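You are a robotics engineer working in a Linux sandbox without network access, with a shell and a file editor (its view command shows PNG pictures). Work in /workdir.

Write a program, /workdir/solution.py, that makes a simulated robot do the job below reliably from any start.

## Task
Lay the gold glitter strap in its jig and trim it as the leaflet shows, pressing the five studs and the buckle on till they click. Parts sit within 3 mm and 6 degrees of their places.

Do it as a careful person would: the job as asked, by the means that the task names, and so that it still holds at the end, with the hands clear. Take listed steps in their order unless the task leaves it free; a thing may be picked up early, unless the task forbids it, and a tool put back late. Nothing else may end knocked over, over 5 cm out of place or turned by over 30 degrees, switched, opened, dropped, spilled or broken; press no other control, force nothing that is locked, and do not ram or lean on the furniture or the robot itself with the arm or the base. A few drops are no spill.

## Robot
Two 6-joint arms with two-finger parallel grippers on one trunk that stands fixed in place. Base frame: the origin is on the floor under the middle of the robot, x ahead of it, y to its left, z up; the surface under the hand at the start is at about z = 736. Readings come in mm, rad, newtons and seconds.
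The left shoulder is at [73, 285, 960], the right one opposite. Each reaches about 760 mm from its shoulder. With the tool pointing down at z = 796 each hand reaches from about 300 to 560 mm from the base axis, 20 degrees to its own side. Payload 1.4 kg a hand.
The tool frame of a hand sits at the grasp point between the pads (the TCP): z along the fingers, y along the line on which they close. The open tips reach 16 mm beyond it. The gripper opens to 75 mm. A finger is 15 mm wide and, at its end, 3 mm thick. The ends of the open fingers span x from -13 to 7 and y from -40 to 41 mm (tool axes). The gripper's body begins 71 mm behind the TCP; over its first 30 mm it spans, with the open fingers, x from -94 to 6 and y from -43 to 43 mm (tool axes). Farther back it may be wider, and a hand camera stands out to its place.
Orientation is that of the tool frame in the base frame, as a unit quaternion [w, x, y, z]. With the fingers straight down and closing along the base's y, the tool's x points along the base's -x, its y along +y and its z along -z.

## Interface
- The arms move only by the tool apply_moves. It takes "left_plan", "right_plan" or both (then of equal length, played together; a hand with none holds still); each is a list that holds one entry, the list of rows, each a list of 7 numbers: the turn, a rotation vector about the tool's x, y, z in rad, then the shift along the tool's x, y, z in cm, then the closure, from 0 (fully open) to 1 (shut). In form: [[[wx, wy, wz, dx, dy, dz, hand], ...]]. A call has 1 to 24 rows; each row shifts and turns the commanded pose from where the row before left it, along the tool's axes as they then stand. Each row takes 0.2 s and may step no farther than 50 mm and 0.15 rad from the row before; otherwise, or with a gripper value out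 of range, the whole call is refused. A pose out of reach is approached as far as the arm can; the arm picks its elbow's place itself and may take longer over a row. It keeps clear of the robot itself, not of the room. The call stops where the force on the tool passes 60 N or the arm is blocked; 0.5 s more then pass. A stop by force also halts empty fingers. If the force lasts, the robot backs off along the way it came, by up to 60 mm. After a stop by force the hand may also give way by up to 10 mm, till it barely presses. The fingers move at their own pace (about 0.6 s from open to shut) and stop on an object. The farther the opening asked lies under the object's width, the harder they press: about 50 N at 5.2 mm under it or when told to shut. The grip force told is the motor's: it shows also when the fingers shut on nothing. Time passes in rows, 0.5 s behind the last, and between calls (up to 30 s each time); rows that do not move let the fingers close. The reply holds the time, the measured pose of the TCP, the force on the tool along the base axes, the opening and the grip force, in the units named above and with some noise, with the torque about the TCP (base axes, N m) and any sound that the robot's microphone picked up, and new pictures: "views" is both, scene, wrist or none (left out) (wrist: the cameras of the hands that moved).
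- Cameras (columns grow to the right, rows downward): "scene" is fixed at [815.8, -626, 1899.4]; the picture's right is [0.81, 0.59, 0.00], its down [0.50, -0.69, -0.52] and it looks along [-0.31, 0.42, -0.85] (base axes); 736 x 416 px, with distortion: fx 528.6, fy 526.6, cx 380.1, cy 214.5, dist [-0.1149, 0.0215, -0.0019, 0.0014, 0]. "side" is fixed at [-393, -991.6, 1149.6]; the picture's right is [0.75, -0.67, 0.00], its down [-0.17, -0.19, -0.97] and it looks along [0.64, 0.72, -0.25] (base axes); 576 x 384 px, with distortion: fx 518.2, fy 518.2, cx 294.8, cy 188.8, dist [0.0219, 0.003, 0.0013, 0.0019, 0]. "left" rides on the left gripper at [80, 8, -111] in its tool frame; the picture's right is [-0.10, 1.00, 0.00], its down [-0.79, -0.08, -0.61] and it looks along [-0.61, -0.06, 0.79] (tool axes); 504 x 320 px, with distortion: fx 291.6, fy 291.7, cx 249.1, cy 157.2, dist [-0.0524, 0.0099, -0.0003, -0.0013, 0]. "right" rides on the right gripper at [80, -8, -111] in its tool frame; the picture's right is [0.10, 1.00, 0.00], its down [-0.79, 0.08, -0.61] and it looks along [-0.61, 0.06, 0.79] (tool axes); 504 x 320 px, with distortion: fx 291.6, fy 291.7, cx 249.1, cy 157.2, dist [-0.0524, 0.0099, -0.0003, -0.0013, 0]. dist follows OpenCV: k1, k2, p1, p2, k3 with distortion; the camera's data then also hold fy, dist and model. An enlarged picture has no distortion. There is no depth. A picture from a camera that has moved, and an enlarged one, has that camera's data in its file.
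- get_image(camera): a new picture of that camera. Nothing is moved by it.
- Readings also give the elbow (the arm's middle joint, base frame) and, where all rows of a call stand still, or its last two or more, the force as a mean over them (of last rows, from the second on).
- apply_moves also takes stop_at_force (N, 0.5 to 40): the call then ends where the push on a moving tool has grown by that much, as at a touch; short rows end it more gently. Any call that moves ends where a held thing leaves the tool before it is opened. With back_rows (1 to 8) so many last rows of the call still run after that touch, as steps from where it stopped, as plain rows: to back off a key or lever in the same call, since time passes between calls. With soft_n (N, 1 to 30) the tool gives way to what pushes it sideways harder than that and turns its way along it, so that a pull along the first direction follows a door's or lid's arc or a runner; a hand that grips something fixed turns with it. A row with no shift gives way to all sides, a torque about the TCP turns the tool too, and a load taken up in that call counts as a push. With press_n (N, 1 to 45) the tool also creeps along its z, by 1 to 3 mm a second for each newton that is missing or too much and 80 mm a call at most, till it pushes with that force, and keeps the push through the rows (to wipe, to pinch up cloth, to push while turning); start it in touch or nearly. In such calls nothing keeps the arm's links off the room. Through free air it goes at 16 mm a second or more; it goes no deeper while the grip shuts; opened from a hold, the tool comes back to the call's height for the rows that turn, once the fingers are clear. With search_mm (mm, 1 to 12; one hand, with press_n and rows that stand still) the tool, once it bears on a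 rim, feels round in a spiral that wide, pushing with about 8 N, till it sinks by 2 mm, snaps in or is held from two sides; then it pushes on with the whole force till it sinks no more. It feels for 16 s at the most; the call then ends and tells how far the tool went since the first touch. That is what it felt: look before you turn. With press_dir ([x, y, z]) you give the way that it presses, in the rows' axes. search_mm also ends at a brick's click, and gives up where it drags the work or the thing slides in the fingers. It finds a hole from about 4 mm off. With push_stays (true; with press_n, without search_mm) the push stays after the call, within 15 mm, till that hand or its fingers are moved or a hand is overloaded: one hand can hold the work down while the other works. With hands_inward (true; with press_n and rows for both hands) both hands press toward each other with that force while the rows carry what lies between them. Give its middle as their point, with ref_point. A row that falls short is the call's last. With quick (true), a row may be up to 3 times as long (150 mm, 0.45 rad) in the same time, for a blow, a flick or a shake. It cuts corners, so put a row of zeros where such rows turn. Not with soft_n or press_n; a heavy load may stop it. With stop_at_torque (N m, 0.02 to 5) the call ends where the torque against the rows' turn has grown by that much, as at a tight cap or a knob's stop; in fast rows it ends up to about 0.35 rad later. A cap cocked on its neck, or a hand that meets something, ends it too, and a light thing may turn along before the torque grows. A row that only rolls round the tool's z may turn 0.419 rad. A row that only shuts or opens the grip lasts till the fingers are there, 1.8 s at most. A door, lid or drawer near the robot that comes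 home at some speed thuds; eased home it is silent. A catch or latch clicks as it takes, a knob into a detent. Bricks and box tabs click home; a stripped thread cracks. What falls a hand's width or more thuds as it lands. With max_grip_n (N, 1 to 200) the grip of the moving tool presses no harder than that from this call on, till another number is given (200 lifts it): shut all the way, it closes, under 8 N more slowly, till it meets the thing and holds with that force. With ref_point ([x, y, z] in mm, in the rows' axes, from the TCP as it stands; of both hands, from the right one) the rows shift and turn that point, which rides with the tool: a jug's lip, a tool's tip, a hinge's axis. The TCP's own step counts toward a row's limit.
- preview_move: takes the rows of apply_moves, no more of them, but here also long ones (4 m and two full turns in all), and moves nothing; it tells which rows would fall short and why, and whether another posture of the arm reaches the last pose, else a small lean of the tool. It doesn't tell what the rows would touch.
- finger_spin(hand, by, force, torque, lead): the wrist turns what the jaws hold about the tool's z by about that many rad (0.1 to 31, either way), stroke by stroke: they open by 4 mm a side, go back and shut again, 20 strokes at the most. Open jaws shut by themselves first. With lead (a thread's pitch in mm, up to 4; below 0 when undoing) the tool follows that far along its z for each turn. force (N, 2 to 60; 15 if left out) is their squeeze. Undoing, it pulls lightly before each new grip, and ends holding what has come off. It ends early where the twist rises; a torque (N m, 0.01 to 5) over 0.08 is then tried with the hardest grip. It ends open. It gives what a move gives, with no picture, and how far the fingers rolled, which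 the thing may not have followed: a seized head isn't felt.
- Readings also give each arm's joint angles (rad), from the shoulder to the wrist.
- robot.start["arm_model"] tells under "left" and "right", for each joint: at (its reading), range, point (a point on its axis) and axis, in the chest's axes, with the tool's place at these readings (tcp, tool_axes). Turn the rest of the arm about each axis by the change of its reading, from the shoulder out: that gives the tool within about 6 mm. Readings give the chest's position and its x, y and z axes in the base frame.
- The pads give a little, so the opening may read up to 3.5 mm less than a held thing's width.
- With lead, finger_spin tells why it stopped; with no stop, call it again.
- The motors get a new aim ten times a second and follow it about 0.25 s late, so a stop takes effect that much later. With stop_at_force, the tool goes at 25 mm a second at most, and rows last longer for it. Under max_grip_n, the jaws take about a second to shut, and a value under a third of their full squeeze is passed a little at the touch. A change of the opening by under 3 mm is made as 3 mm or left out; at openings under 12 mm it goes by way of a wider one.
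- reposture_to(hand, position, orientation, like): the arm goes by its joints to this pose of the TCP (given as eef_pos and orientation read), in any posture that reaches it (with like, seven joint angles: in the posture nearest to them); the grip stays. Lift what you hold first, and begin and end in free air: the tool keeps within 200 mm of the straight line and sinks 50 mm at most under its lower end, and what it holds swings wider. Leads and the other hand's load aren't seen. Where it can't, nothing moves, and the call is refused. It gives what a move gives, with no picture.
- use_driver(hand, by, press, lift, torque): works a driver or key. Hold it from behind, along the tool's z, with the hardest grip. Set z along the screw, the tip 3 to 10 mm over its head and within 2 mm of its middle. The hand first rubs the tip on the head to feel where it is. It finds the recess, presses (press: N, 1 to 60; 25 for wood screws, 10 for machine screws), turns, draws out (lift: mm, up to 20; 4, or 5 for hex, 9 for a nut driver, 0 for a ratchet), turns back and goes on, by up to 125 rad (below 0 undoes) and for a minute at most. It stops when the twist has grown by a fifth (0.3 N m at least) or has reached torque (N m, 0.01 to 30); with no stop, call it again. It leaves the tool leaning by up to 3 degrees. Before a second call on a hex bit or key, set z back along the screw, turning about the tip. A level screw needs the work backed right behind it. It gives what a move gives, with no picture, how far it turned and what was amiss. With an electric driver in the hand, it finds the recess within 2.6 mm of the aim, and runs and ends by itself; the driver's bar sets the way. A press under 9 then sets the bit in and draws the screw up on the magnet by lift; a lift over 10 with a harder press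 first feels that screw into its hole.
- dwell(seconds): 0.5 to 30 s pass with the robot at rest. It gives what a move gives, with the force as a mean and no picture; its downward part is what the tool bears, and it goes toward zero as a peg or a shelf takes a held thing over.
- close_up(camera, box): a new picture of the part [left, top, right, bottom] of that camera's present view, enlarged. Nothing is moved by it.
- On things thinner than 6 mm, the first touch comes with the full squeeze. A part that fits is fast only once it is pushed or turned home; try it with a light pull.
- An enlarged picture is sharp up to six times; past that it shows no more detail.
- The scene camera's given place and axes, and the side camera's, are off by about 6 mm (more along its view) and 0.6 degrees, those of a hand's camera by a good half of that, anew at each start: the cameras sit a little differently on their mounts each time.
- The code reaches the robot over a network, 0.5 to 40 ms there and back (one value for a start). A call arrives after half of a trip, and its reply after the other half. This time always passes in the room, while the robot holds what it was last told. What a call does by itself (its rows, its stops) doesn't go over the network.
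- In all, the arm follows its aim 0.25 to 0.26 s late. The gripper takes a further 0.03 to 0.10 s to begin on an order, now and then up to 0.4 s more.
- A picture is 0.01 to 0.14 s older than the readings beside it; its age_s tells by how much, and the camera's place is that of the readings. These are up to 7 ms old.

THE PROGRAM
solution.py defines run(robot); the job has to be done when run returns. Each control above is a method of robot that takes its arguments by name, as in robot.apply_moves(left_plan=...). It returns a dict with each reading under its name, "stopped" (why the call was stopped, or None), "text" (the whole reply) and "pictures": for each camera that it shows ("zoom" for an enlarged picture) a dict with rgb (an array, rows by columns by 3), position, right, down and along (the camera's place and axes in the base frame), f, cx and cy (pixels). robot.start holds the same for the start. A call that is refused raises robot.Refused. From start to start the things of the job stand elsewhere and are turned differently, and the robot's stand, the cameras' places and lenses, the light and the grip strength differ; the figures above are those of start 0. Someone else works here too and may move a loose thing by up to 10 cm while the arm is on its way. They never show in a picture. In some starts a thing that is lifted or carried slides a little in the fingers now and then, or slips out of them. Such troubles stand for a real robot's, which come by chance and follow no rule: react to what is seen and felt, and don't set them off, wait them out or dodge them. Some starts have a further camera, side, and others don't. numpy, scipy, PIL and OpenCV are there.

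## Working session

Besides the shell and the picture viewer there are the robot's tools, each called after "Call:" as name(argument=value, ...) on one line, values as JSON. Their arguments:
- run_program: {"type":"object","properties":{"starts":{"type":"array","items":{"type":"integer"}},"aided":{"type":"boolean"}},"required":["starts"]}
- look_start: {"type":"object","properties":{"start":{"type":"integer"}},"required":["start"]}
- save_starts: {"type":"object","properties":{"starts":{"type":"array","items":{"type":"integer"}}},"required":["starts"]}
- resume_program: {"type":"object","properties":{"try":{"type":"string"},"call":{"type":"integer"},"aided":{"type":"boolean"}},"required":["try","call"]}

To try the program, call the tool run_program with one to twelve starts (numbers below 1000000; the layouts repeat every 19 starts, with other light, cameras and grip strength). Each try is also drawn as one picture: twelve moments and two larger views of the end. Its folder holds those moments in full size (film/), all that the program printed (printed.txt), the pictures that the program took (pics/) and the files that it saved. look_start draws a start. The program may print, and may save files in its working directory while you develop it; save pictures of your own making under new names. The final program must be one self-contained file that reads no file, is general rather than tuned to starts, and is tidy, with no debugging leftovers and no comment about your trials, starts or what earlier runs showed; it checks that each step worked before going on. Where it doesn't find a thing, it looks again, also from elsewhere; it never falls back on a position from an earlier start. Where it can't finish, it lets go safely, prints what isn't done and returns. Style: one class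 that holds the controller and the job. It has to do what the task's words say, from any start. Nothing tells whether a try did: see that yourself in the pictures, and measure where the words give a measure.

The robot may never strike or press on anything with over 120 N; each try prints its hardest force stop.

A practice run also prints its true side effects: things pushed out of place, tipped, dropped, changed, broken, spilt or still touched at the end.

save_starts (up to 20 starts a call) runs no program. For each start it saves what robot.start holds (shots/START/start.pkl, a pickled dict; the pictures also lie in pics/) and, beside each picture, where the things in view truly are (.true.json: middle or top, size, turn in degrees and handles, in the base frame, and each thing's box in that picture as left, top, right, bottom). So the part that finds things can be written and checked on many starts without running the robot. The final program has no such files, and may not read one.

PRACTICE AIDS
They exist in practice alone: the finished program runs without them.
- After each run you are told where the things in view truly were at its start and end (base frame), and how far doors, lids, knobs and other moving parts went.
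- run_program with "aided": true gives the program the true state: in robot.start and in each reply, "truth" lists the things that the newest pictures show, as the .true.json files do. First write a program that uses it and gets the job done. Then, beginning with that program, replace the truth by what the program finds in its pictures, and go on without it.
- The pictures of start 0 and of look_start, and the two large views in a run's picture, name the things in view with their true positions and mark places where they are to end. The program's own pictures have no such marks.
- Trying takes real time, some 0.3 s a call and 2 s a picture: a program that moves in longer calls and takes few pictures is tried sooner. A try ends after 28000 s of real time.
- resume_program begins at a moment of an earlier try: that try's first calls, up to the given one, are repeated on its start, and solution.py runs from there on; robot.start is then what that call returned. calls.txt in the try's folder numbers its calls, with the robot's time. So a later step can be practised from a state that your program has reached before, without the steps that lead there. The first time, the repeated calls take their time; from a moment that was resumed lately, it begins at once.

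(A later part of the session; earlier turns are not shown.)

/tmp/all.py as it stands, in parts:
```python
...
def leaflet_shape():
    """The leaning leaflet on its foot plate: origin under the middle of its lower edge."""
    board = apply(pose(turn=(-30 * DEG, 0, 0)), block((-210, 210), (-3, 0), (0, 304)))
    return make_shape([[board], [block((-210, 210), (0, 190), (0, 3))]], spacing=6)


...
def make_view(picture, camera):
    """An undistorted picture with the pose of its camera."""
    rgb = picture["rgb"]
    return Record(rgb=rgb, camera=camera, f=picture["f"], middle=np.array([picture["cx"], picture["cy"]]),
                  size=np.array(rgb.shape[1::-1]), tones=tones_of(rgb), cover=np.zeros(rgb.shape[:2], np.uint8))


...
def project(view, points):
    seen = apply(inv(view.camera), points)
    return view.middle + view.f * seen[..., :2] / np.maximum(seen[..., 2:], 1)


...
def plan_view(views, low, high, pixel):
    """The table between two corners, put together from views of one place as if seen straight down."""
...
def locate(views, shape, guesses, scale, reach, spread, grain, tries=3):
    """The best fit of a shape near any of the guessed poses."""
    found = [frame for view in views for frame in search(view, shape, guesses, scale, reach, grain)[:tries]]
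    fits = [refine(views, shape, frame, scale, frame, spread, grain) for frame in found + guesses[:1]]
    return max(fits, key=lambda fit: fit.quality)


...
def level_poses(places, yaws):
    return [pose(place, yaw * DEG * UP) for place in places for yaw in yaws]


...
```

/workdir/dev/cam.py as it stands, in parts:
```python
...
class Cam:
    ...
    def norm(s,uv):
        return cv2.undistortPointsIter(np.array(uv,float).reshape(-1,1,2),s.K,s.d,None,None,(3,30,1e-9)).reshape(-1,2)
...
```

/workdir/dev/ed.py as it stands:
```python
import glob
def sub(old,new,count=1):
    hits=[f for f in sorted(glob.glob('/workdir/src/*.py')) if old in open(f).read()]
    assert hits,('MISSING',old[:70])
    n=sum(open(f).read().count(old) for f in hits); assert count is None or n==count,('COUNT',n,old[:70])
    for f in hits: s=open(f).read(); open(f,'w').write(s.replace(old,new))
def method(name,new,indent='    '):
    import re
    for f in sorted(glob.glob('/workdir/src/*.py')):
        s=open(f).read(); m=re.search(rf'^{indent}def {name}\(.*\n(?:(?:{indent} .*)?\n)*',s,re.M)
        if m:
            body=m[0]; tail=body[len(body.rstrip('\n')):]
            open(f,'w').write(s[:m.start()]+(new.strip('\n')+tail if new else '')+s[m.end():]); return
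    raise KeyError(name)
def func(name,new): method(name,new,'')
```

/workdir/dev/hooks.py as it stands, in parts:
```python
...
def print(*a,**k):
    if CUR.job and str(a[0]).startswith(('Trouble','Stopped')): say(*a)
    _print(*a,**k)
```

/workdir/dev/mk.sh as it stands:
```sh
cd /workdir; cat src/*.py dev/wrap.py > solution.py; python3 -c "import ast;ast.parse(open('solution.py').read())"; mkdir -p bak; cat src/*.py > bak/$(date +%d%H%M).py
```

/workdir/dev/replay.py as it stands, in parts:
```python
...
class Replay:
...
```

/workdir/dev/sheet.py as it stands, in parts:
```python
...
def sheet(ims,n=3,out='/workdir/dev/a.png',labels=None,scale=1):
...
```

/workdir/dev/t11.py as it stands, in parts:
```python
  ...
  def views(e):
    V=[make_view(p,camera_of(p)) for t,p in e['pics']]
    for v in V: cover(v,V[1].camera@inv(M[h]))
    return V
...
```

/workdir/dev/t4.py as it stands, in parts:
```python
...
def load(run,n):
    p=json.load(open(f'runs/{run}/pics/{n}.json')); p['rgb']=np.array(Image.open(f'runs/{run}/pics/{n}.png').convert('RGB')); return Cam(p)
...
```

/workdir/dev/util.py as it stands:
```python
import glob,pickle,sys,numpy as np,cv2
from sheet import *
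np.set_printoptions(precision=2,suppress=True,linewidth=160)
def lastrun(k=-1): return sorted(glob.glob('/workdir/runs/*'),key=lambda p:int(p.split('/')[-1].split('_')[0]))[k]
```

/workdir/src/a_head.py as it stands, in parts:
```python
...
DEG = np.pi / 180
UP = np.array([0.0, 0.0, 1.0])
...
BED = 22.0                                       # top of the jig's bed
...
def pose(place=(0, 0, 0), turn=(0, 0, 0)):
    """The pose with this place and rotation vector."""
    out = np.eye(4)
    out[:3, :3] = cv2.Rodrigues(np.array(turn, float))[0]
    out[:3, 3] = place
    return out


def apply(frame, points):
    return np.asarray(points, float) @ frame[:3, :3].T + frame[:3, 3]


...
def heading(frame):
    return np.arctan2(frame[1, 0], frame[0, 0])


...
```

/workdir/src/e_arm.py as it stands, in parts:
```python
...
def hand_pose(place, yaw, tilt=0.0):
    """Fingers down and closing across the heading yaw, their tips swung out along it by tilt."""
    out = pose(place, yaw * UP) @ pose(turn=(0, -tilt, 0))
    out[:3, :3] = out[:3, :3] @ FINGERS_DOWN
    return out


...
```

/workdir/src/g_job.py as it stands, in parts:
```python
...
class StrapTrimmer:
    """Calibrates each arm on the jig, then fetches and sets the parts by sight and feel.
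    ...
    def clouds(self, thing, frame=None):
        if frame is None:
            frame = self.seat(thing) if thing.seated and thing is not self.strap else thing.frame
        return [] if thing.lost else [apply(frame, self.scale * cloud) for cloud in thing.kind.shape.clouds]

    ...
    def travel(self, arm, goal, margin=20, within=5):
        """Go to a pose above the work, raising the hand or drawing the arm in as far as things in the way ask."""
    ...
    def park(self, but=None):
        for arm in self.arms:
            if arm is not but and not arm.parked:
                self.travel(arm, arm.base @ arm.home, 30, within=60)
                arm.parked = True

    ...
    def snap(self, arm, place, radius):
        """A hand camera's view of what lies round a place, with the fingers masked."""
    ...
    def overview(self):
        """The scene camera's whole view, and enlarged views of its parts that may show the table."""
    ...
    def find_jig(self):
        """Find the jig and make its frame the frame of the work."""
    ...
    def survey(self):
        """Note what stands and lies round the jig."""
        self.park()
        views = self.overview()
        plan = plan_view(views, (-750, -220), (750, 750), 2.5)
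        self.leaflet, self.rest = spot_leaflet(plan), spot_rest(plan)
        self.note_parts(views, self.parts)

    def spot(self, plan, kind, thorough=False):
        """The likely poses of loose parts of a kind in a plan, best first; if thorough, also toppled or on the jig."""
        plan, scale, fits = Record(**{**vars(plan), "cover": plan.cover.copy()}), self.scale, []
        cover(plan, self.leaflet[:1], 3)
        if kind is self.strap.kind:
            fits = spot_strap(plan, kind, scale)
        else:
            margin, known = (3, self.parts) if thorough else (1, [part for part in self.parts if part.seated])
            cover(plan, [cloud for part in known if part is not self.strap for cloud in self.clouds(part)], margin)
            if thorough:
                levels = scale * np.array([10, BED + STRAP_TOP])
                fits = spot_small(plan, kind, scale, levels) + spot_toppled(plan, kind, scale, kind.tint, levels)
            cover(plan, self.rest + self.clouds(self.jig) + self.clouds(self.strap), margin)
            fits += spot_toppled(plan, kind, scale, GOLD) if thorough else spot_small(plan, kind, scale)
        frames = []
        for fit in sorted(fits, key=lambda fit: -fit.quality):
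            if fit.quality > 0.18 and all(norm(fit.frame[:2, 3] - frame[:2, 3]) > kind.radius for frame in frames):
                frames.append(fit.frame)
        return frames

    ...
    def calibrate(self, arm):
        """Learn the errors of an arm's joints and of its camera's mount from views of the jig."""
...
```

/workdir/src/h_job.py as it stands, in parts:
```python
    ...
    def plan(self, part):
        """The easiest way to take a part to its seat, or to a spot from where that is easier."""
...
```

```bash
cd /workdir/dev && cat > t49.py <<'EOF'
# collect survey views + true leaflet box in the jig frame
from replay import *
src=''.join(open(f).read() for f in sorted(glob.glob('/workdir/src/*.py'))); exec(src)
out={}
for d in sorted(glob.glob('/workdir/runs/04[234]_start*')):
    r=Replay(d); j=StrapTrimmer(r); j.note_parts=lambda v,*a:setattr(j,'V',v)
    j.send=lambda arm,p:[getattr(r,'apply_moves')() for _ in iter(lambda:r.L[len(r.log)][0]=='apply_moves',False)]
    try: j.find_jig(); j.survey()
    except End: print('end',d); continue
    T=[t for _,_,o in r.L for t in o.get('truth') or []]
    lf=[t for t in T if 'leaf' in t['name']][0]; st=[t for t in T if 'glitter' in t['name']][-1]
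    sc=st['size'][0]/230; J=pose(np.array(st['centre'])-(BED+1.2+13.75)*sc*UP,st['yaw']*DEG*UP)
    F=inv(J)@pose(lf['centre'],lf['yaw']*DEG*UP)
    out[int(d.split('start')[1])]=dict(V=[(dict(rgb=v.rgb,f=v.f,cx=v.middle[0],cy=v.middle[1]),v.camera) for v in j.V],F=F,size=np.array(lf['size']),fit=j.leaflet,J=J,sc=sc,scale=j.scale)
    C=apply(inv(F),j.leaflet[0]); h=np.array(lf['size'])/2
    print(d[-7:],int(d.split('start')[1])%19,F[:2,3].round(),round(heading(F)/DEG),lf['size'],round(sc,2),'short lo',(C.min(0)+h).round(),'hi',(h-C.max(0)).round())
pickle.dump(out,open('leaves.pkl','wb'))
EOF
time python3 t49.py
```

```text
start39 1 [ 51. 255.] 0 [414.0, 190.0, 261.0] 1.03 short lo [-11.   2.  -2.] hi [-4. 29. -9.]
start40 2 [-119.  205.] 1 [402.0, 184.0, 254.0] 0.98 short lo [-10.   3.  -0.] hi [-4. 26. -7.]
start41 3 [ 39. 247.] -1 [434.0, 199.0, 274.0] 0.94 short lo [-3.  5. -2.] hi [-7. 26. -3.]
start42 4 [  9. 239.] -3 [415.0, 190.0, 262.0] 1.03 short lo [-3.  2. -2.] hi [-38.  16. -22.]
start43 5 [ -1. 235.] 0 [399.0, 183.0, 252.0] 1.03 short lo [13.  5. -2.] hi [-4. 34.  8.]
start44 6 [ 46. 243.] -1 [418.0, 192.0, 264.0] 1.0 short lo [ 0. -4. -2.] hi [-1. 36.  3.]
start45 7 [-47. 262.] -2 [451.0, 207.0, 285.0] 0.95 short lo [-2. -1. -0.] hi [-2. 38. -1.]
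start46 8 [-24. 254.] -3 [440.0, 202.0, 278.0] 0.99 short lo [-3. -3. -1.] hi [ 0. 37.  1.]Traceback (most recent call last):
  File "/workdir/dev/t49.py", line 8, in <module>
    try: j.find_jig(); j.survey()
         ~~~~~~~~~~^^
  File "<string>", line 970, in find_jig
  File "<string>", line 965, in first_views
  File "<string>", line 891, in travel
  File "<string>", line 869, in settle
RuntimeError: something keeps the hand from its place

real	0m45.466s
user	1m13.737s
sys	0m0.790s
```

```bash
cd /workdir/dev && sed -i 's/except End: print/except (End,RuntimeError): print/' t49.py && time python3 t49.py | tail -n +9 | cut -c1-130
```

```text
end /workdir/runs/042_start47
start48 10 [ -6. 237.] -7 [442.0, 203.0, 279.0] 1.03 short lo [ 4. -0. -1.] hi [-5. 37.  1.]
start49 11 [ 31. 265.] 1 [450.0, 207.0, 285.0] 1.0 short lo [-0. -1. -0.] hi [-6. 35. -1.]
start50 12 [-68. 267.] -4 [404.0, 185.0, 255.0] 0.94 short lo [-2. -0. -1.] hi [ 2. 36.  1.]
_start1 1 [ 49. 254.] 0 [414.0, 190.0, 261.0] 1.03 short lo [-0. 12. -1.] hi [10. 27.  8.]
start35 16 [-51. 221.] 3 [413.0, 189.0, 261.0] 0.93 short lo [-4.  3. -1.] hi [ 0. 30. -1.]
start38 0 [-134.  212.] 1 [442.0, 203.0, 279.0] 1.06 short lo [-13.   1.  -2.] hi [ 0. 33. -5.]
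start47 9 [-48. 224.] 4 [438.0, 201.0, 277.0] 0.97 short lo [ 5.  5. -1.] hi [-8. 33. -1.]
start51 13 [ 34. 248.] -8 [411.0, 189.0, 260.0] 0.93 short lo [ 0. -5. -1.] hi [-8. 36. -4.]
start52 14 [102. 237.] -5 [390.0, 179.0, 247.0] 0.93 short lo [ 1.  8. -1.] hi [-2. 26.  1.]
start53 15 [-72. 235.] 3 [395.0, 181.0, 250.0] 1.08 short lo [-2. -3. -1.] hi [ 4. 35.  4.]
start54 16 [-51. 221.] 3 [413.0, 189.0, 261.0] 0.93 short lo [ 8. -3. -1.] hi [ 1. 42.  7.]
start55 17 [-98. 250.] 2 [451.0, 207.0, 285.0] 1.0 short lo [-1. -0. -1.] hi [11. 41.  9.]
start56 18 [-49. 219.] -1 [443.0, 203.0, 280.0] 0.98 short lo [-48.   1.  -1.] hi [87. 53. 27.]
start57 0 [-132.  212.] 1 [442.0, 203.0, 279.0] 1.06 short lo [-5.  4. -2.] hi [ 6. 37.  2.]
_start8 8 [-22. 253.] -3 [440.0, 202.0, 278.0] 0.99 short lo [-13.   3.  -2.] hi [-0. 29. -6.]
start55 17 [-98. 250.] 2 [451.0, 207.0, 285.0] 1.0 short lo [-1. -0. -1.] hi [11. 41.  9.]
start58 1 [ 48. 255.] 0 [414.0, 190.0, 261.0] 1.03 short lo [ 2.  3. -1.] hi [-5. 32. -0.]
start59 2 [-118.  205.] 1 [402.0, 184.0, 254.0] 0.98 short lo [-1.  1. -0.] hi [-0. 33. -0.]
start60 3 [ 40. 248.] -1 [434.0, 199.0, 274.0] 0.94 short lo [ 2. -7. -2.] hi [ 2. 45.  5.]
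start61 4 [ 10. 240.] -3 [415.0, 190.0, 262.0] 1.03 short lo [-21.  58.  -2.] hi [-21. -44. -22.]
start62 5 [ -1. 234.] 0 [399.0, 183.0, 252.0] 1.03 short lo [-2.  1. -2.] hi [-2. 35. -1.]
start63 6 [ 43. 244.] -1 [418.0, 192.0, 264.0] 1.0 short lo [ 3. -7. -2.] hi [-3. 40.  3.]
start64 7 [-47. 261.] -2 [451.0, 207.0, 285.0] 0.95 short lo [-3.  1. -1.] hi [ 0. 36.  1.]
start65 8 [-25. 252.] -2 [440.0, 202.0, 278.0] 0.99 short lo [ 0.  2. -2.] hi [-15.  29.  -7.]
start66 9 [-49. 224.] 4 [438.0, 201.0, 277.0] 0.97 short lo [-4. -1. -1.] hi [ 1. 36.  0.]
start67 10 [ -1. 237.] -8 [442.0, 203.0, 279.0] 1.03 short lo [ 2.  4. -2.] hi [-2. 35.  2.]
start68 11 [ 35. 264.] 0 [450.0, 207.0, 285.0] 1.0 short lo [-6.  3. -0.] hi [ 1. 34. -1.]
real	3m7.858s
user	5m8.776s
sys	0m3.524s
```

```bash
cd /workdir/dev && cat > t50.py <<'EOF'
from replay import *
exec(''.join(open(f).read() for f in sorted(glob.glob('/workdir/src/*.py'))))
W=pickle.load(open('leaves.pkl','rb')); ims=[];lab=[]
for n in map(int,sys.argv[1:]):
    w=W[n]; V=[make_view(*v) for v in w['V']]; plan=plan_view(V,(-750,-220),(750,750),2.5)
    im=plan.rgb.copy()
    for c in w['fit']: cv2.polylines(im,[cv2.convexHull(project(plan,c).astype(np.int32))],True,(255,0,255),1)
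    ims.append(im[:,50:550]); lab.append(str(n))
sheet(ims,3,labels=lab)
EOF
python3 t50.py 56 61 42 47 35 8 1 38 55
```

```text
(no output)
```

View /workdir/dev/a.png

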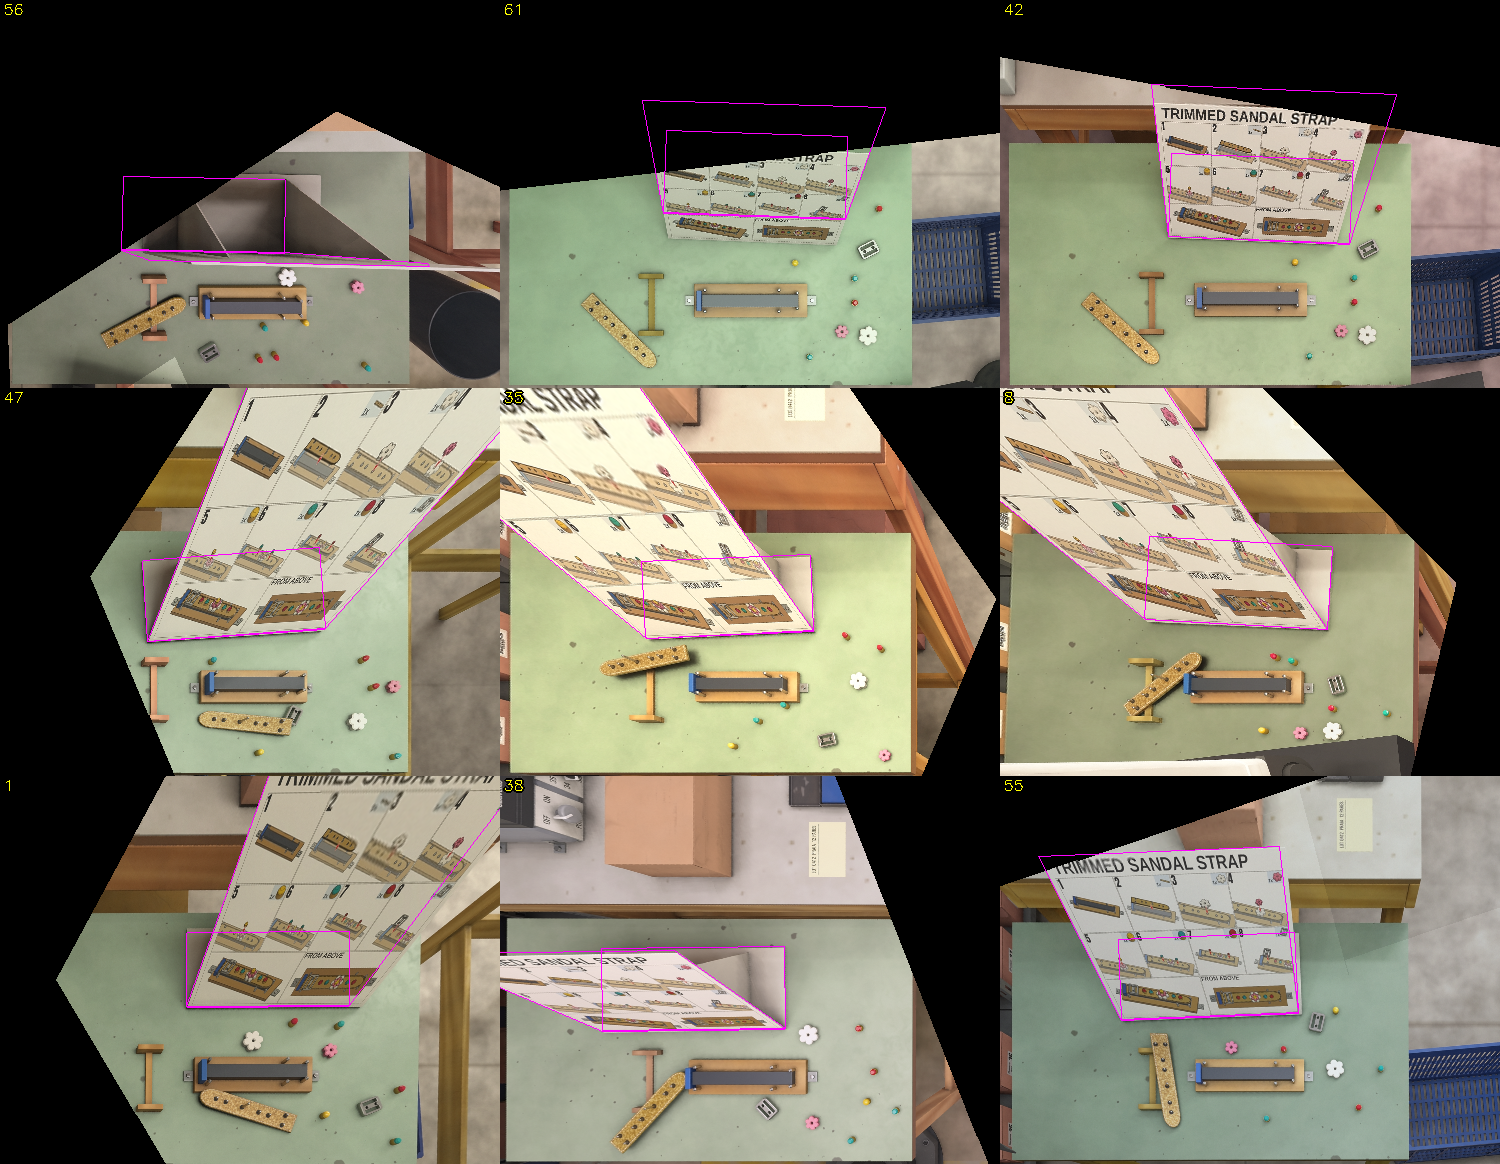

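```bash
cd /workdir/dev && cp exp.py exp_old.py && cat > exp.py <<'EOF'
def experiment(s):
    s.find_jig(); s.survey(); V=[]
    for arm in s.arms[::-1]:
        s.calibrate(arm); V.append(s.face_leaflet(arm))
    s.park()
    pickle.dump((V,s.overview(),s.scene_base,s.scale),open('views.pkl','wb'))
EOF
touch fresh; python3 - <<'EOF'
from ed import *
sub('''    def spot(self, plan, kind''','''    def face_leaflet(self, arm):
        """A hand camera's view of the leaflet, from high up in front of the arm's own foot."""
        foot, middle = np.array([60, arm.side * 300, 1000]), self.leaflet[0].mean(0)
        x, y, _ = apply(inv(arm.base), middle) - foot
        with suppress(RuntimeError):
            self.travel(arm, arm.base @ pose(foot, np.arctan2(y, x) * UP) @ hand_pose((300, 0, 0), 0, 0.8), 45, 15)
        return self.snap(arm, middle, 900)

    def spot(self, plan, kind''')
EOF
cd .. && sh dev/mk.sh
```

```text
(no output)
```

Call:
run_program(starts=[56,61,42,8,1,38,55,53,52,59,67,63], aided=true)

```text
start 56: the program ran to its end; ended at 226 s after 113 calls; force stops 0; side effects: none; picture: runs/045_start56/film.png
truly, at the start (base frame, mm): glitter strap middle [291.0, 285.0, 747.0], turned -49.0 degrees; large petal ring middle [479.0, -38.0, 734.0], turned -147.0 degrees; small petal ring middle [495.0, -215.0, 734.0], turned -95.0 degrees; yellow bead stud middle [382.0, -105.0, 737.0], turned 54.0 degrees; teal jewel stud middle [345.0, -9.0, 737.0], turned -26.0 degrees; teal jewel stud middle [308.0, -280.0, 737.0], turned -106.0 degrees; red jewel stud middle [266.0, -15.0, 737.0], turned 22.0 degrees; red jewel stud middle [282.0, -53.0, 737.0], turned -170.0 degrees; trim buckle middle [251.0, 108.0, 734.0],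 turned -136.0 degrees; strap leaflet middle [601.0, 132.0, 870.0], turned -78.0 degrees
truly, at the end (base frame, mm): glitter strap middle [291.0, 285.0, 747.0], turned -49.0 degrees; large petal ring middle [479.0, -38.0, 734.0], turned -147.0 degrees; small petal ring middle [495.0, -215.0, 734.0], turned -95.0 degrees; yellow bead stud middle [382.0, -105.0, 737.0], turned 54.0 degrees; teal jewel stud middle [345.0, -9.0, 737.0], turned -26.0 degrees; teal jewel stud middle [308.0, -280.0, 737.0], turned -106.0 degrees; red jewel stud middle [266.0, -15.0, 737.0], turned 22.0 degrees; red jewel stud middle [282.0, -53.0, 737.0], turned -170.0 degrees; trim buckle middle [251.0, 108.0, 734.0], turned -136.0 degrees
 | real 193 cpu 29

start 61: the program ran to its end; ended at 236 s after 118 calls; force stops 0; side effects: none; picture: runs/045_start61/film.png
truly, at the start (base frame, mm): glitter strap middle [434.0, 358.0, 756.0], turned -146.0 degrees; large petal ring middle [304.0, -239.0, 746.0], turned 162.0 degrees; small petal ring middle [327.0, -178.0, 746.0], turned -168.0 degrees; yellow bead stud middle [516.0, -98.0, 748.0], turned 180.0 degrees; teal jewel stud middle [449.0, -235.0, 748.0], turned 131.0 degrees; teal jewel stud middle [281.0, -87.0, 748.0], turned 23.0 degrees; red jewel stud middle [390.0, -223.0, 748.0], turned 31.0 degrees; red jewel stud middle [606.0, -328.0, 748.0], turned -168.0 degrees; trim buckle middle [512.0, -283.0, 746.0], turned -164.0 degrees; strap leaflet middle [680.0, -28.0, 873.0], turned -104.0 degrees
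truly, at the end (base frame, mm): glitter strap middle [434.0, 358.0, 756.0], turned -146.0 degrees; large petal ring middle [304.0, -239.0, 746.0], turned 162.0 degrees; small petal ring middle [327.0, -178.0, 746.0], turned -168.0 degrees; yellow bead stud middle [516.0, -98.0, 748.0], turned 180.0 degrees; teal jewel stud middle [449.0, -235.0, 748.0], turned 131.0 degrees; teal jewel stud middle [281.0, -87.0, 748.0], turned 23.0 degrees; red jewel stud middle [390.0, -223.0, 748.0], turned 31.0 degrees; red jewel stud middle [606.0, -328.0, 748.0], turned -168.0 degrees; trim buckle middle [512.0, -283.0, 746.0], turned -164.0 degrees
 | real 193 cpu 29

start 42: the program ran to its end; ended at 231 s after 120 calls; force stops 0; side effects: none; picture: runs/045_start42/film.png
truly, at the start (base frame, mm): glitter strap middle [437.0, 355.0, 756.0], turned -143.0 degrees; large petal ring middle [304.0, -239.0, 746.0], turned 162.0 degrees; small petal ring middle [327.0, -178.0, 746.0], turned -168.0 degrees; yellow bead stud middle [516.0, -98.0, 748.0], turned 180.0 degrees; teal jewel stud middle [449.0, -235.0, 748.0], turned 131.0 degrees; teal jewel stud middle [281.0, -87.0, 748.0], turned 23.0 degrees; red jewel stud middle [390.0, -223.0, 748.0], turned 31.0 degrees; red jewel stud middle [606.0, -328.0, 748.0], turned -168.0 degrees; trim buckle middle [512.0, -283.0, 746.0], turned -164.0 degrees; strap leaflet middle [680.0, -28.0, 873.0], turned -104.0 degrees
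truly, at the end (base frame, mm): glitter strap middle [437.0, 355.0, 756.0], turned -143.0 degrees; large petal ring middle [304.0, -239.0, 746.0], turned 162.0 degrees; small petal ring middle [327.0, -178.0, 746.0], turned -168.0 degrees; yellow bead stud middle [516.0, -98.0, 748.0], turned 180.0 degrees; teal jewel stud middle [449.0, -235.0, 748.0], turned 131.0 degrees; teal jewel stud middle [281.0, -87.0, 748.0], turned 23.0 degrees; red jewel stud middle [390.0, -223.0, 748.0], turned 31.0 degrees; red jewel stud middle [606.0, -328.0, 748.0], turned -168.0 degrees; trim buckle middle [512.0, -283.0, 746.0], turned -164.0 degrees
 | real 194 cpu 27

start 8: the program ran to its end; ended at 222 s after 104 calls; force stops 0; side effects: none; picture: runs/045_start8/film.png
truly, at the start (base frame, mm): glitter strap middle [390.0, 173.0, 768.0], turned -60.0 degrees; large petal ring middle [229.0, -218.0, 752.0], turned -103.0 degrees; small petal ring middle [233.0, -139.0, 752.0], turned 78.0 degrees; yellow bead stud middle [250.0, -51.0, 754.0], turned -96.0 degrees; teal jewel stud middle [257.0, -354.0, 754.0], turned 145.0 degrees; teal jewel stud middle [410.0, -139.0, 754.0], turned -151.0 degrees; red jewel stud middle [284.0, -223.0, 754.0], turned -122.0 degrees; red jewel stud middle [427.0, -97.0, 754.0], turned 15.0 degrees; trim buckle middle [341.0, -239.0, 752.0], turned -79.0 degrees; strap leaflet middle [614.0, -28.0, 887.0], turned -99.0 degrees
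truly, at the end (base frame, mm): glitter strap middle [390.0, 173.0, 768.0], turned -60.0 degrees; large petal ring middle [229.0, -218.0, 752.0], turned -103.0 degrees; small petal ring middle [233.0, -139.0, 752.0], turned 78.0 degrees; yellow bead stud middle [250.0, -51.0, 754.0], turned -96.0 degrees; teal jewel stud middle [257.0, -354.0, 754.0], turned 145.0 degrees; teal jewel stud middle [410.0, -139.0, 754.0], turned -151.0 degrees; red jewel stud middle [284.0, -223.0, 754.0], turned -122.0 degrees; red jewel stud middle [427.0, -97.0, 754.0], turned 15.0 degrees; trim buckle middle [341.0, -239.0, 752.0], turned -79.0 degrees
 | real 192 cpu 29

start 1: the program ran to its end; ended at 200 s after 120 calls; force stops 0; side effects: none; picture: runs/045_start1/film.png
truly, at the start (base frame, mm): glitter strap middle [439.0, 233.0, 768.0], turned 64.0 degrees; large petal ring middle [599.0, 191.0, 752.0], turned 150.0 degrees; small petal ring middle [546.0, 14.0, 752.0], turned 59.0 degrees; yellow bead stud middle [397.0, 51.0, 755.0], turned 139.0 degrees; teal jewel stud middle [307.0, -104.0, 755.0], turned 139.0 degrees; teal jewel stud middle [601.0, -16.0, 755.0], turned 151.0 degrees; red jewel stud middle [426.0, -132.0, 755.0], turned 47.0 degrees; red jewel stud middle [626.0, 90.0, 755.0], turned 167.0 degrees; trim buckle middle [399.0, -58.0, 752.0], turned 13.0 degrees
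truly, at the end (base frame, mm): glitter strap middle [439.0, 233.0, 768.0], turned 64.0 degrees; large petal ring middle [599.0, 191.0, 752.0], turned 150.0 degrees; small petal ring middle [546.0, 14.0, 752.0], turned 59.0 degrees; yellow bead stud middle [397.0, 51.0, 755.0], turned 139.0 degrees; teal jewel stud middle [307.0, -104.0, 755.0], turned 139.0 degrees; teal jewel stud middle [601.0, -16.0, 755.0], turned 151.0 degrees; red jewel stud middle [426.0, -132.0, 755.0], turned 47.0 degrees; red jewel stud middle [626.0, 90.0, 755.0], turned 167.0 degrees; trim buckle middle [399.0, -58.0, 752.0], turned 13.0 degrees
 | real 168 cpu 27

start 38: the program ran to its end; ended at 223 s after 115 calls; force stops 0; side effects: none; picture: runs/045_start38/film.png
truly, at the start (base frame, mm): glitter strap middle [455.0, 164.0, 766.0], turned -51.0 degrees; large petal ring middle [585.0, -230.0, 740.0], turned -120.0 degrees; small petal ring middle [369.0, -210.0, 740.0], turned -180.0 degrees; yellow bead stud middle [401.0, -350.0, 742.0], turned 142.0 degrees; teal jewel stud middle [313.0, -299.0, 742.0], turned 145.0 degrees; teal jewel stud middle [369.0, -416.0, 742.0], turned 88.0 degrees; red jewel stud middle [472.0, -377.0, 742.0], turned -174.0 degrees; red jewel stud middle [583.0, -356.0, 742.0], turned 6.0 degrees; trim buckle middle [418.0, -104.0, 740.0], turned -54.0 degrees
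truly, at the end (base frame, mm): glitter strap middle [455.0, 164.0, 766.0], turned -51.0 degrees; large petal ring middle [585.0, -230.0, 740.0], turned -120.0 degrees; small petal ring middle [369.0, -210.0, 740.0], turned -180.0 degrees; yellow bead stud middle [401.0, -350.0, 742.0], turned 142.0 degrees; teal jewel stud middle [313.0, -299.0, 742.0], turned 145.0 degrees; teal jewel stud middle [369.0, -416.0, 742.0], turned 88.0 degrees; red jewel stud middle [472.0, -377.0, 742.0], turned -174.0 degrees; red jewel stud middle [583.0, -356.0, 742.0], turned 6.0 degrees; trim buckle middle [418.0, -104.0, 740.0], turned -54.0 degrees
 | real 190 cpu 27

start 55: the program ran to its end; ended at 235 s after 124 calls; force stops 0; side effects: none; picture: runs/045_start55/film.png
truly, at the start (base frame, mm): glitter strap middle [461.0, 294.0, 762.0], turned -172.0 degrees; large petal ring middle [494.0, -121.0, 740.0], turned -167.0 degrees; small petal ring middle [548.0, 139.0, 740.0], turned -8.0 degrees; yellow bead stud middle [641.0, -123.0, 743.0], turned 166.0 degrees; teal jewel stud middle [369.0, 51.0, 743.0], turned -159.0 degrees; teal jewel stud middle [494.0, -236.0, 743.0], turned -157.0 degrees; red jewel stud middle [543.0, 8.0, 743.0], turned 48.0 degrees; red jewel stud middle [396.0, -181.0, 743.0], turned -119.0 degrees; trim buckle middle [612.0, -76.0, 740.0], turned -103.0 degrees
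truly, at the end (base frame, mm): glitter strap middle [461.0, 294.0, 762.0], turned -172.0 degrees; large petal ring middle [494.0, -121.0, 740.0], turned -167.0 degrees; small petal ring middle [548.0, 139.0, 740.0], turned -8.0 degrees; yellow bead stud middle [641.0, -123.0, 743.0], turned 166.0 degrees; teal jewel stud middle [369.0, 51.0, 743.0], turned -159.0 degrees; teal jewel stud middle [494.0, -236.0, 743.0], turned -157.0 degrees; red jewel stud middle [543.0, 8.0, 743.0], turned 48.0 degrees; red jewel stud middle [396.0, -181.0, 743.0], turned -119.0 degrees; trim buckle middle [612.0, -76.0, 740.0], turned -103.0 degrees
 | real 192 cpu 27

start 53: the program ran to its end; ended at 244 s after 118 calls; force stops 0; side effects: none; picture: runs/045_start53/film.png
truly, at the start (base frame, mm): glitter strap middle [309.0, 79.0, 761.0], turned -40.0 degrees; large petal ring middle [545.0, -160.0, 740.0], turned -138.0 degrees; small petal ring middle [382.0, -157.0, 740.0], turned 126.0 degrees; yellow bead stud middle [316.0, 56.0, 743.0], turned -45.0 degrees; teal jewel stud middle [480.0, -125.0, 743.0], turned -148.0 degrees; teal jewel stud middle [475.0, -207.0, 743.0], turned 4.0 degrees; red jewel stud middle [570.0, -63.0, 743.0], turned 126.0 degrees; red jewel stud middle [454.0, -252.0, 743.0], turned 16.0 degrees; trim buckle middle [479.0, 124.0, 740.0], turned -147.0 degrees; strap leaflet middle [561.0, 283.0, 860.0], turned -54.0 degrees
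truly, at the end (base frame, mm): glitter strap middle [309.0, 79.0, 761.0], turned -40.0 degrees; large petal ring middle [545.0, -160.0, 740.0], turned -138.0 degrees; small petal ring middle [382.0, -157.0, 740.0], turned 126.0 degrees; yellow bead stud middle [316.0, 56.0, 743.0], turned -45.0 degrees; teal jewel stud middle [480.0, -125.0, 743.0], turned -148.0 degrees; teal jewel stud middle [475.0, -207.0, 743.0], turned 4.0 degrees; red jewel stud middle [570.0, -63.0, 743.0], turned 126.0 degrees; red jewel stud middle [454.0, -252.0, 743.0], turned 16.0 degrees; trim buckle middle [479.0, 124.0, 740.0], turned -147.0 degrees
 | real 194 cpu 29

start 52: the program ran to its end; ended at 229 s after 123 calls; force stops 0; side effects: none; picture: runs/045_start52/film.png
truly, at the start (base frame, mm): glitter strap middle [501.0, 341.0, 743.0], turned 29.0 degrees; large petal ring middle [356.0, -321.0, 734.0], turned -18.0 degrees; small petal ring middle [361.0, -237.0, 734.0], turned -68.0 degrees; yellow bead stud middle [554.0, -97.0, 736.0], turned -49.0 degrees; teal jewel stud middle [589.0, -99.0, 736.0], turned 113.0 degrees; teal jewel stud middle [468.0, -211.0, 736.0], turned 132.0 degrees; red jewel stud middle [404.0, 150.0, 736.0], turned -162.0 degrees; red jewel stud middle [587.0, -194.0, 736.0], turned -104.0 degrees; trim buckle middle [342.0, -159.0, 734.0], turned 124.0 degrees
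truly, at the end (base frame, mm): glitter strap middle [501.0, 341.0, 743.0], turned 29.0 degrees; large petal ring middle [356.0, -321.0, 734.0], turned -18.0 degrees; small petal ring middle [361.0, -237.0, 734.0], turned -68.0 degrees; yellow bead stud middle [554.0, -97.0, 736.0], turned -49.0 degrees; teal jewel stud middle [589.0, -99.0, 736.0], turned 113.0 degrees; teal jewel stud middle [468.0, -211.0, 736.0], turned 132.0 degrees; red jewel stud middle [404.0, 150.0, 736.0], turned -162.0 degrees; red jewel stud middle [587.0, -194.0, 736.0], turned -104.0 degrees; trim buckle middle [342.0, -159.0, 734.0], turned 124.0 degrees
 | real 198 cpu 28

start 59: the program ran to its end; ended at 225 s after 117 calls; force stops 0; side effects: none; picture: runs/045_start59/film.png
truly, at the start (base frame, mm): glitter strap middle [412.0, 291.0, 768.0], turned 168.0 degrees; large petal ring middle [398.0, 100.0, 750.0], turned -150.0 degrees; small petal ring middle [469.0, -270.0, 750.0], turned -167.0 degrees; yellow bead stud middle [659.0, -161.0, 753.0], turned 168.0 degrees; teal jewel stud middle [329.0, 37.0, 753.0], turned -37.0 degrees; teal jewel stud middle [566.0, -164.0, 753.0], turned 95.0 degrees; red jewel stud middle [367.0, -110.0, 753.0], turned 21.0 degrees; red jewel stud middle [318.0, -25.0, 753.0], turned 158.0 degrees; trim buckle middle [480.0, -144.0, 750.0], turned -70.0 degrees; strap leaflet middle [710.0, 194.0, 873.0], turned -92.0 degrees
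truly, at the end (base frame, mm): glitter strap middle [412.0, 291.0, 768.0], turned 168.0 degrees; large petal ring middle [396.0, 183.0, 750.0], turned -153.0 degrees; small petal ring middle [469.0, -270.0, 750.0], turned -167.0 degrees; yellow bead stud middle [659.0, -161.0, 753.0], turned 168.0 degrees; teal jewel stud middle [329.0, 37.0, 753.0], turned -37.0 degrees; teal jewel stud middle [566.0, -164.0, 753.0], turned 95.0 degrees; red jewel stud middle [367.0, -110.0, 753.0], turned 21.0 degrees; red jewel stud middle [318.0, -25.0, 753.0], turned 158.0 degrees; trim buckle middle [480.0, -144.0, 750.0], turned -70.0 degrees
 | real 195 cpu 26

start 67: the program ran to its end; ended at 226 s after 113 calls; force stops 0; side effects: none; picture: runs/045_start67/film.png
truly, at the start (base frame, mm): glitter strap middle [322.0, 225.0, 768.0], turned -142.0 degrees; large petal ring middle [278.0, -56.0, 747.0], turned 115.0 degrees; small petal ring middle [251.0, -165.0, 747.0], turned -94.0 degrees; yellow bead stud middle [370.0, -302.0, 749.0], turned 40.0 degrees; teal jewel stud middle [460.0, -111.0, 749.0], turned 155.0 degrees; teal jewel stud middle [559.0, -287.0, 749.0], turned -100.0 degrees; red jewel stud middle [362.0, -209.0, 749.0], turned 143.0 degrees; red jewel stud middle [444.0, -157.0, 749.0], turned 158.0 degrees; trim buckle middle [277.0, 183.0, 747.0], turned -44.0 degrees; strap leaflet middle [616.0, 57.0, 882.0], turned -92.0 degrees
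truly, at the end (base frame, mm): glitter strap middle [322.0, 225.0, 768.0], turned -142.0 degrees; large petal ring middle [278.0, -56.0, 747.0], turned 115.0 degrees; small petal ring middle [251.0, -165.0, 747.0], turned -94.0 degrees; yellow bead stud middle [370.0, -302.0, 749.0], turned 40.0 degrees; teal jewel stud middle [460.0, -111.0, 749.0], turned 155.0 degrees; teal jewel stud middle [559.0, -287.0, 749.0], turned -100.0 degrees; red jewel stud middle [362.0, -209.0, 749.0], turned 143.0 degrees; red jewel stud middle [444.0, -157.0, 749.0], turned 158.0 degrees; trim buckle middle [277.0, 183.0, 747.0], turned -44.0 degrees
 | real 175 cpu 26

start 63: the program ran to its end; ended at 242 s after 119 calls; force stops 0; side effects: none; picture: runs/045_start63/film.png
truly, at the start (base frame, mm): glitter strap middle [570.0, 204.0, 753.0], turned 69.0 degrees; large petal ring middle [581.0, -10.0, 741.0], turned -144.0 degrees; small petal ring middle [349.0, -292.0, 741.0], turned -11.0 degrees; yellow bead stud middle [482.0, -359.0, 743.0], turned -4.0 degrees; teal jewel stud middle [540.0, -129.0, 743.0], turned -122.0 degrees; teal jewel stud middle [353.0, 25.0, 743.0], turned -81.0 degrees; red jewel stud middle [313.0, -367.0, 743.0], turned -27.0 degrees; red jewel stud middle [550.0, -258.0, 743.0], turned -102.0 degrees; trim buckle middle [556.0, -199.0, 741.0], turned -165.0 degrees; strap leaflet middle [708.0, -194.0, 869.0], turned -101.0 degrees
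truly, at the end (base frame, mm): glitter strap middle [570.0, 204.0, 753.0], turned 69.0 degrees; large petal ring middle [581.0, -10.0, 741.0], turned -144.0 degrees; small petal ring middle [349.0, -292.0, 741.0], turned -11.0 degrees; yellow bead stud middle [482.0, -359.0, 743.0], turned -4.0 degrees; teal jewel stud middle [540.0, -129.0, 743.0], turned -122.0 degrees; teal jewel stud middle [353.0, 25.0, 743.0], turned -81.0 degrees; red jewel stud middle [313.0, -367.0, 743.0], turned -27.0 degrees; red jewel stud middle [550.0, -258.0, 743.0], turned -102.0 degrees; trim buckle middle [556.0, -199.0, 741.0], turned -165.0 degrees
 | real 193 cpu 26
```

```bash
cd /workdir/dev && rm fresh && cat > t51.py <<'EOF'
from replay import *
exec(''.join(open(f).read() for f in sorted(glob.glob('/workdir/src/*.py'))))
W=pickle.load(open('leaves.pkl','rb')); N=[56, 61, 42, 8, 1, 38, 55, 53, 52, 59, 67, 63]
def load(n):
    w=W[n]; V,O,sb,sc=pickle.load(open(f'/workdir/runs/045_start{n}/views.pkl','rb'))
    return V,O,w['F']@pose((0,-w['size'][1]/2,-w['size'][2]/2)),w['size'][0]/420
if __name__=='__main__':
  ims=[];lab=[]
  for n in N[:8]:
    V,O,F,size=load(n)
    for v in V:
        im=v.rgb.copy(); im[v.cover>0]=im[v.cover>0]*.6+(0,0,50)
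        for c in leaflet_shape().clouds[:1]: cv2.polylines(im,[cv2.convexHull(project(v,apply(F,size*c)).astype(np.int32))],True,(255,0,255),1)
        ims.append(cv2.resize(im,(378,240),interpolation=cv2.INTER_AREA)); lab.append(str(n))
  sheet(ims,4,labels=lab)
EOF
python3 t51.py
```

```text
(no output)
```

View /workdir/dev/a.png

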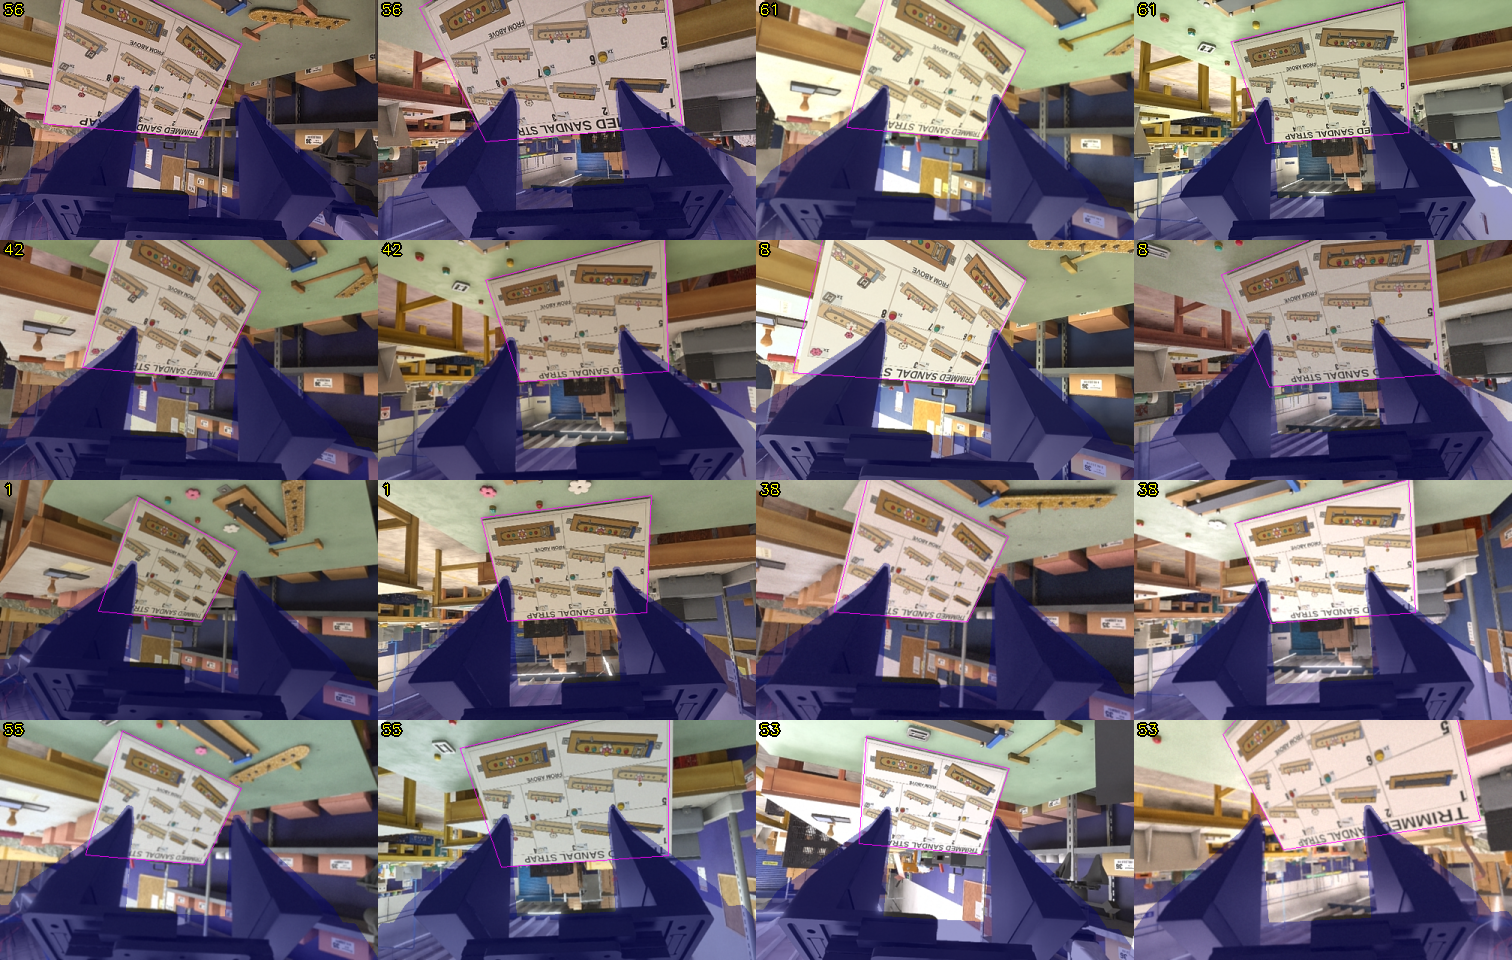

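```bash
cd /workdir/dev && cat > t52.py <<'EOF'
from t51 import *
import time
np.set_printoptions(precision=0,suppress=True)
def spot2(views,grain,reach):
    shape=leaflet_shape()
    guesses = level_poses(product(range(-175, 176, 35), range(100, 201, 25), [0]), range(-12, 13, 3))
    fits = {size: locate(views, shape, guesses, size, reach, (50, 50, 8, 0.005, 0.002, 0.1), grain, 4) for size in np.linspace(0.93, 1.08, 6)}
    size = max(fits, key=lambda size: fits[size].quality)
    return [apply(fits[size].frame, size * cloud) for cloud in shape.clouds],fits[size].quality
for n in N:
    V,O,F,size=load(n); plan=plan_view(O,(-750,-220),(750,750),2.5); T=apply(F,size*leaflet_shape().clouds[0]); o=[]
    for views,g,r in (([plan]+V,4,20),(V,4,20),([plan,V[0]],4,20),([plan,V[1]],4,20),([plan],4,20)):
        t=time.time(); c,q=spot2(views,g,r); o.append(f'{norm(c[0]-T,axis=1).max():3.0f} q{q:.2f} {time.time()-t:.0f}s')
    print(n,' | '.join(o),flush=True)
EOF
time python3 t52.py
```

```text
56  17 q0.39 6s |  15 q0.69 3s |  46 q0.44 3s |  21 q0.40 3s | 101 q0.43 1s
61   7 q0.48 5s |  23 q0.55 3s |  26 q0.56 3s |   7 q0.69 3s |   6 q0.79 1s
42   8 q0.50 5s |  11 q0.61 3s |   9 q0.52 3s |   7 q0.65 3s |   7 q0.73 1s
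8  28 q0.44 4s |  23 q0.58 3s |  26 q0.52 3s |   6 q0.48 3s |   6 q0.64 1s
1  11 q0.46 5s |   9 q0.48 3s |  54 q0.52 3s |   5 q0.65 3s |  34 q0.73 1s
38   9 q0.48 5s |  19 q0.63 3s |   9 q0.62 3s |   9 q0.58 3s |  25 q0.81 1s
55  11 q0.49 5s |  13 q0.62 3s |  10 q0.49 3s |  10 q0.51 3s |   8 q0.64 1s
53  10 q0.53 5s |   9 q0.60 3s |  12 q0.60 3s |  14 q0.45 3s |  19 q0.70 1s
52   9 q0.53 4s |  10 q0.60 2s |   9 q0.49 3s |   7 q0.59 3s |   9 q0.71 1s
59   7 q0.52 5s |  10 q0.60 3s |   8 q0.55 3s |   7 q0.58 3s |   9 q0.73 1s
67   9 q0.45 5s |  13 q0.51 3s |   9 q0.57 3s |  10 q0.47 3s |  20 q0.55 1s
63   6 q0.55 5s |  26 q0.59 3s |  62 q0.50 3s |   6 q0.59 3s |   7 q0.61 1s
real	3m2.352s
user	5m26.312s
sys	0m0.355s
```

```bash
cd /workdir/dev && sed -i 's/for views,g,r in .*/for views,g,r in (([plan]+V,5,20),([plan]+V,6,20),([plan]+V,8,20),([plan],6,20)):/; s/grain, 4) for/grain, 6) for/' t52.py && time python3 t52.py
```

```text
56  16 q0.52 6s |  16 q0.53 6s |  16 q0.60 6s |  85 q0.49 1s
61  10 q0.48 6s |  10 q0.49 6s |  10 q0.55 7s |   7 q0.79 1s
42   8 q0.50 6s |   8 q0.50 6s |   9 q0.55 6s |   7 q0.73 1s
8  28 q0.44 5s |  28 q0.45 5s |  28 q0.50 6s |   6 q0.64 1s
1  11 q0.46 6s |  11 q0.46 7s |  10 q0.46 7s |  34 q0.73 1s
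38   8 q0.47 7s |   9 q0.48 7s |   8 q0.52 7s |  25 q0.81 2s
55  11 q0.49 6s |  11 q0.48 6s |  12 q0.48 7s |   6 q0.56 1s
53   9 q0.52 6s |   9 q0.53 6s |  11 q0.55 7s |  20 q0.70 2s
52   9 q0.54 6s |   9 q0.54 6s |   9 q0.62 6s |  31 q0.70 1s
59   8 q0.52 5s |   8 q0.50 5s |   8 q0.54 6s |   9 q0.73 1s
67  12 q0.42 5s |  12 q0.42 6s |  12 q0.49 6s |  20 q0.56 1s
63   6 q0.55 5s |   6 q0.55 6s |   6 q0.61 6s |   7 q0.61 1s
real	3m56.757s
user	6m9.701s
sys	0m0.348s
```

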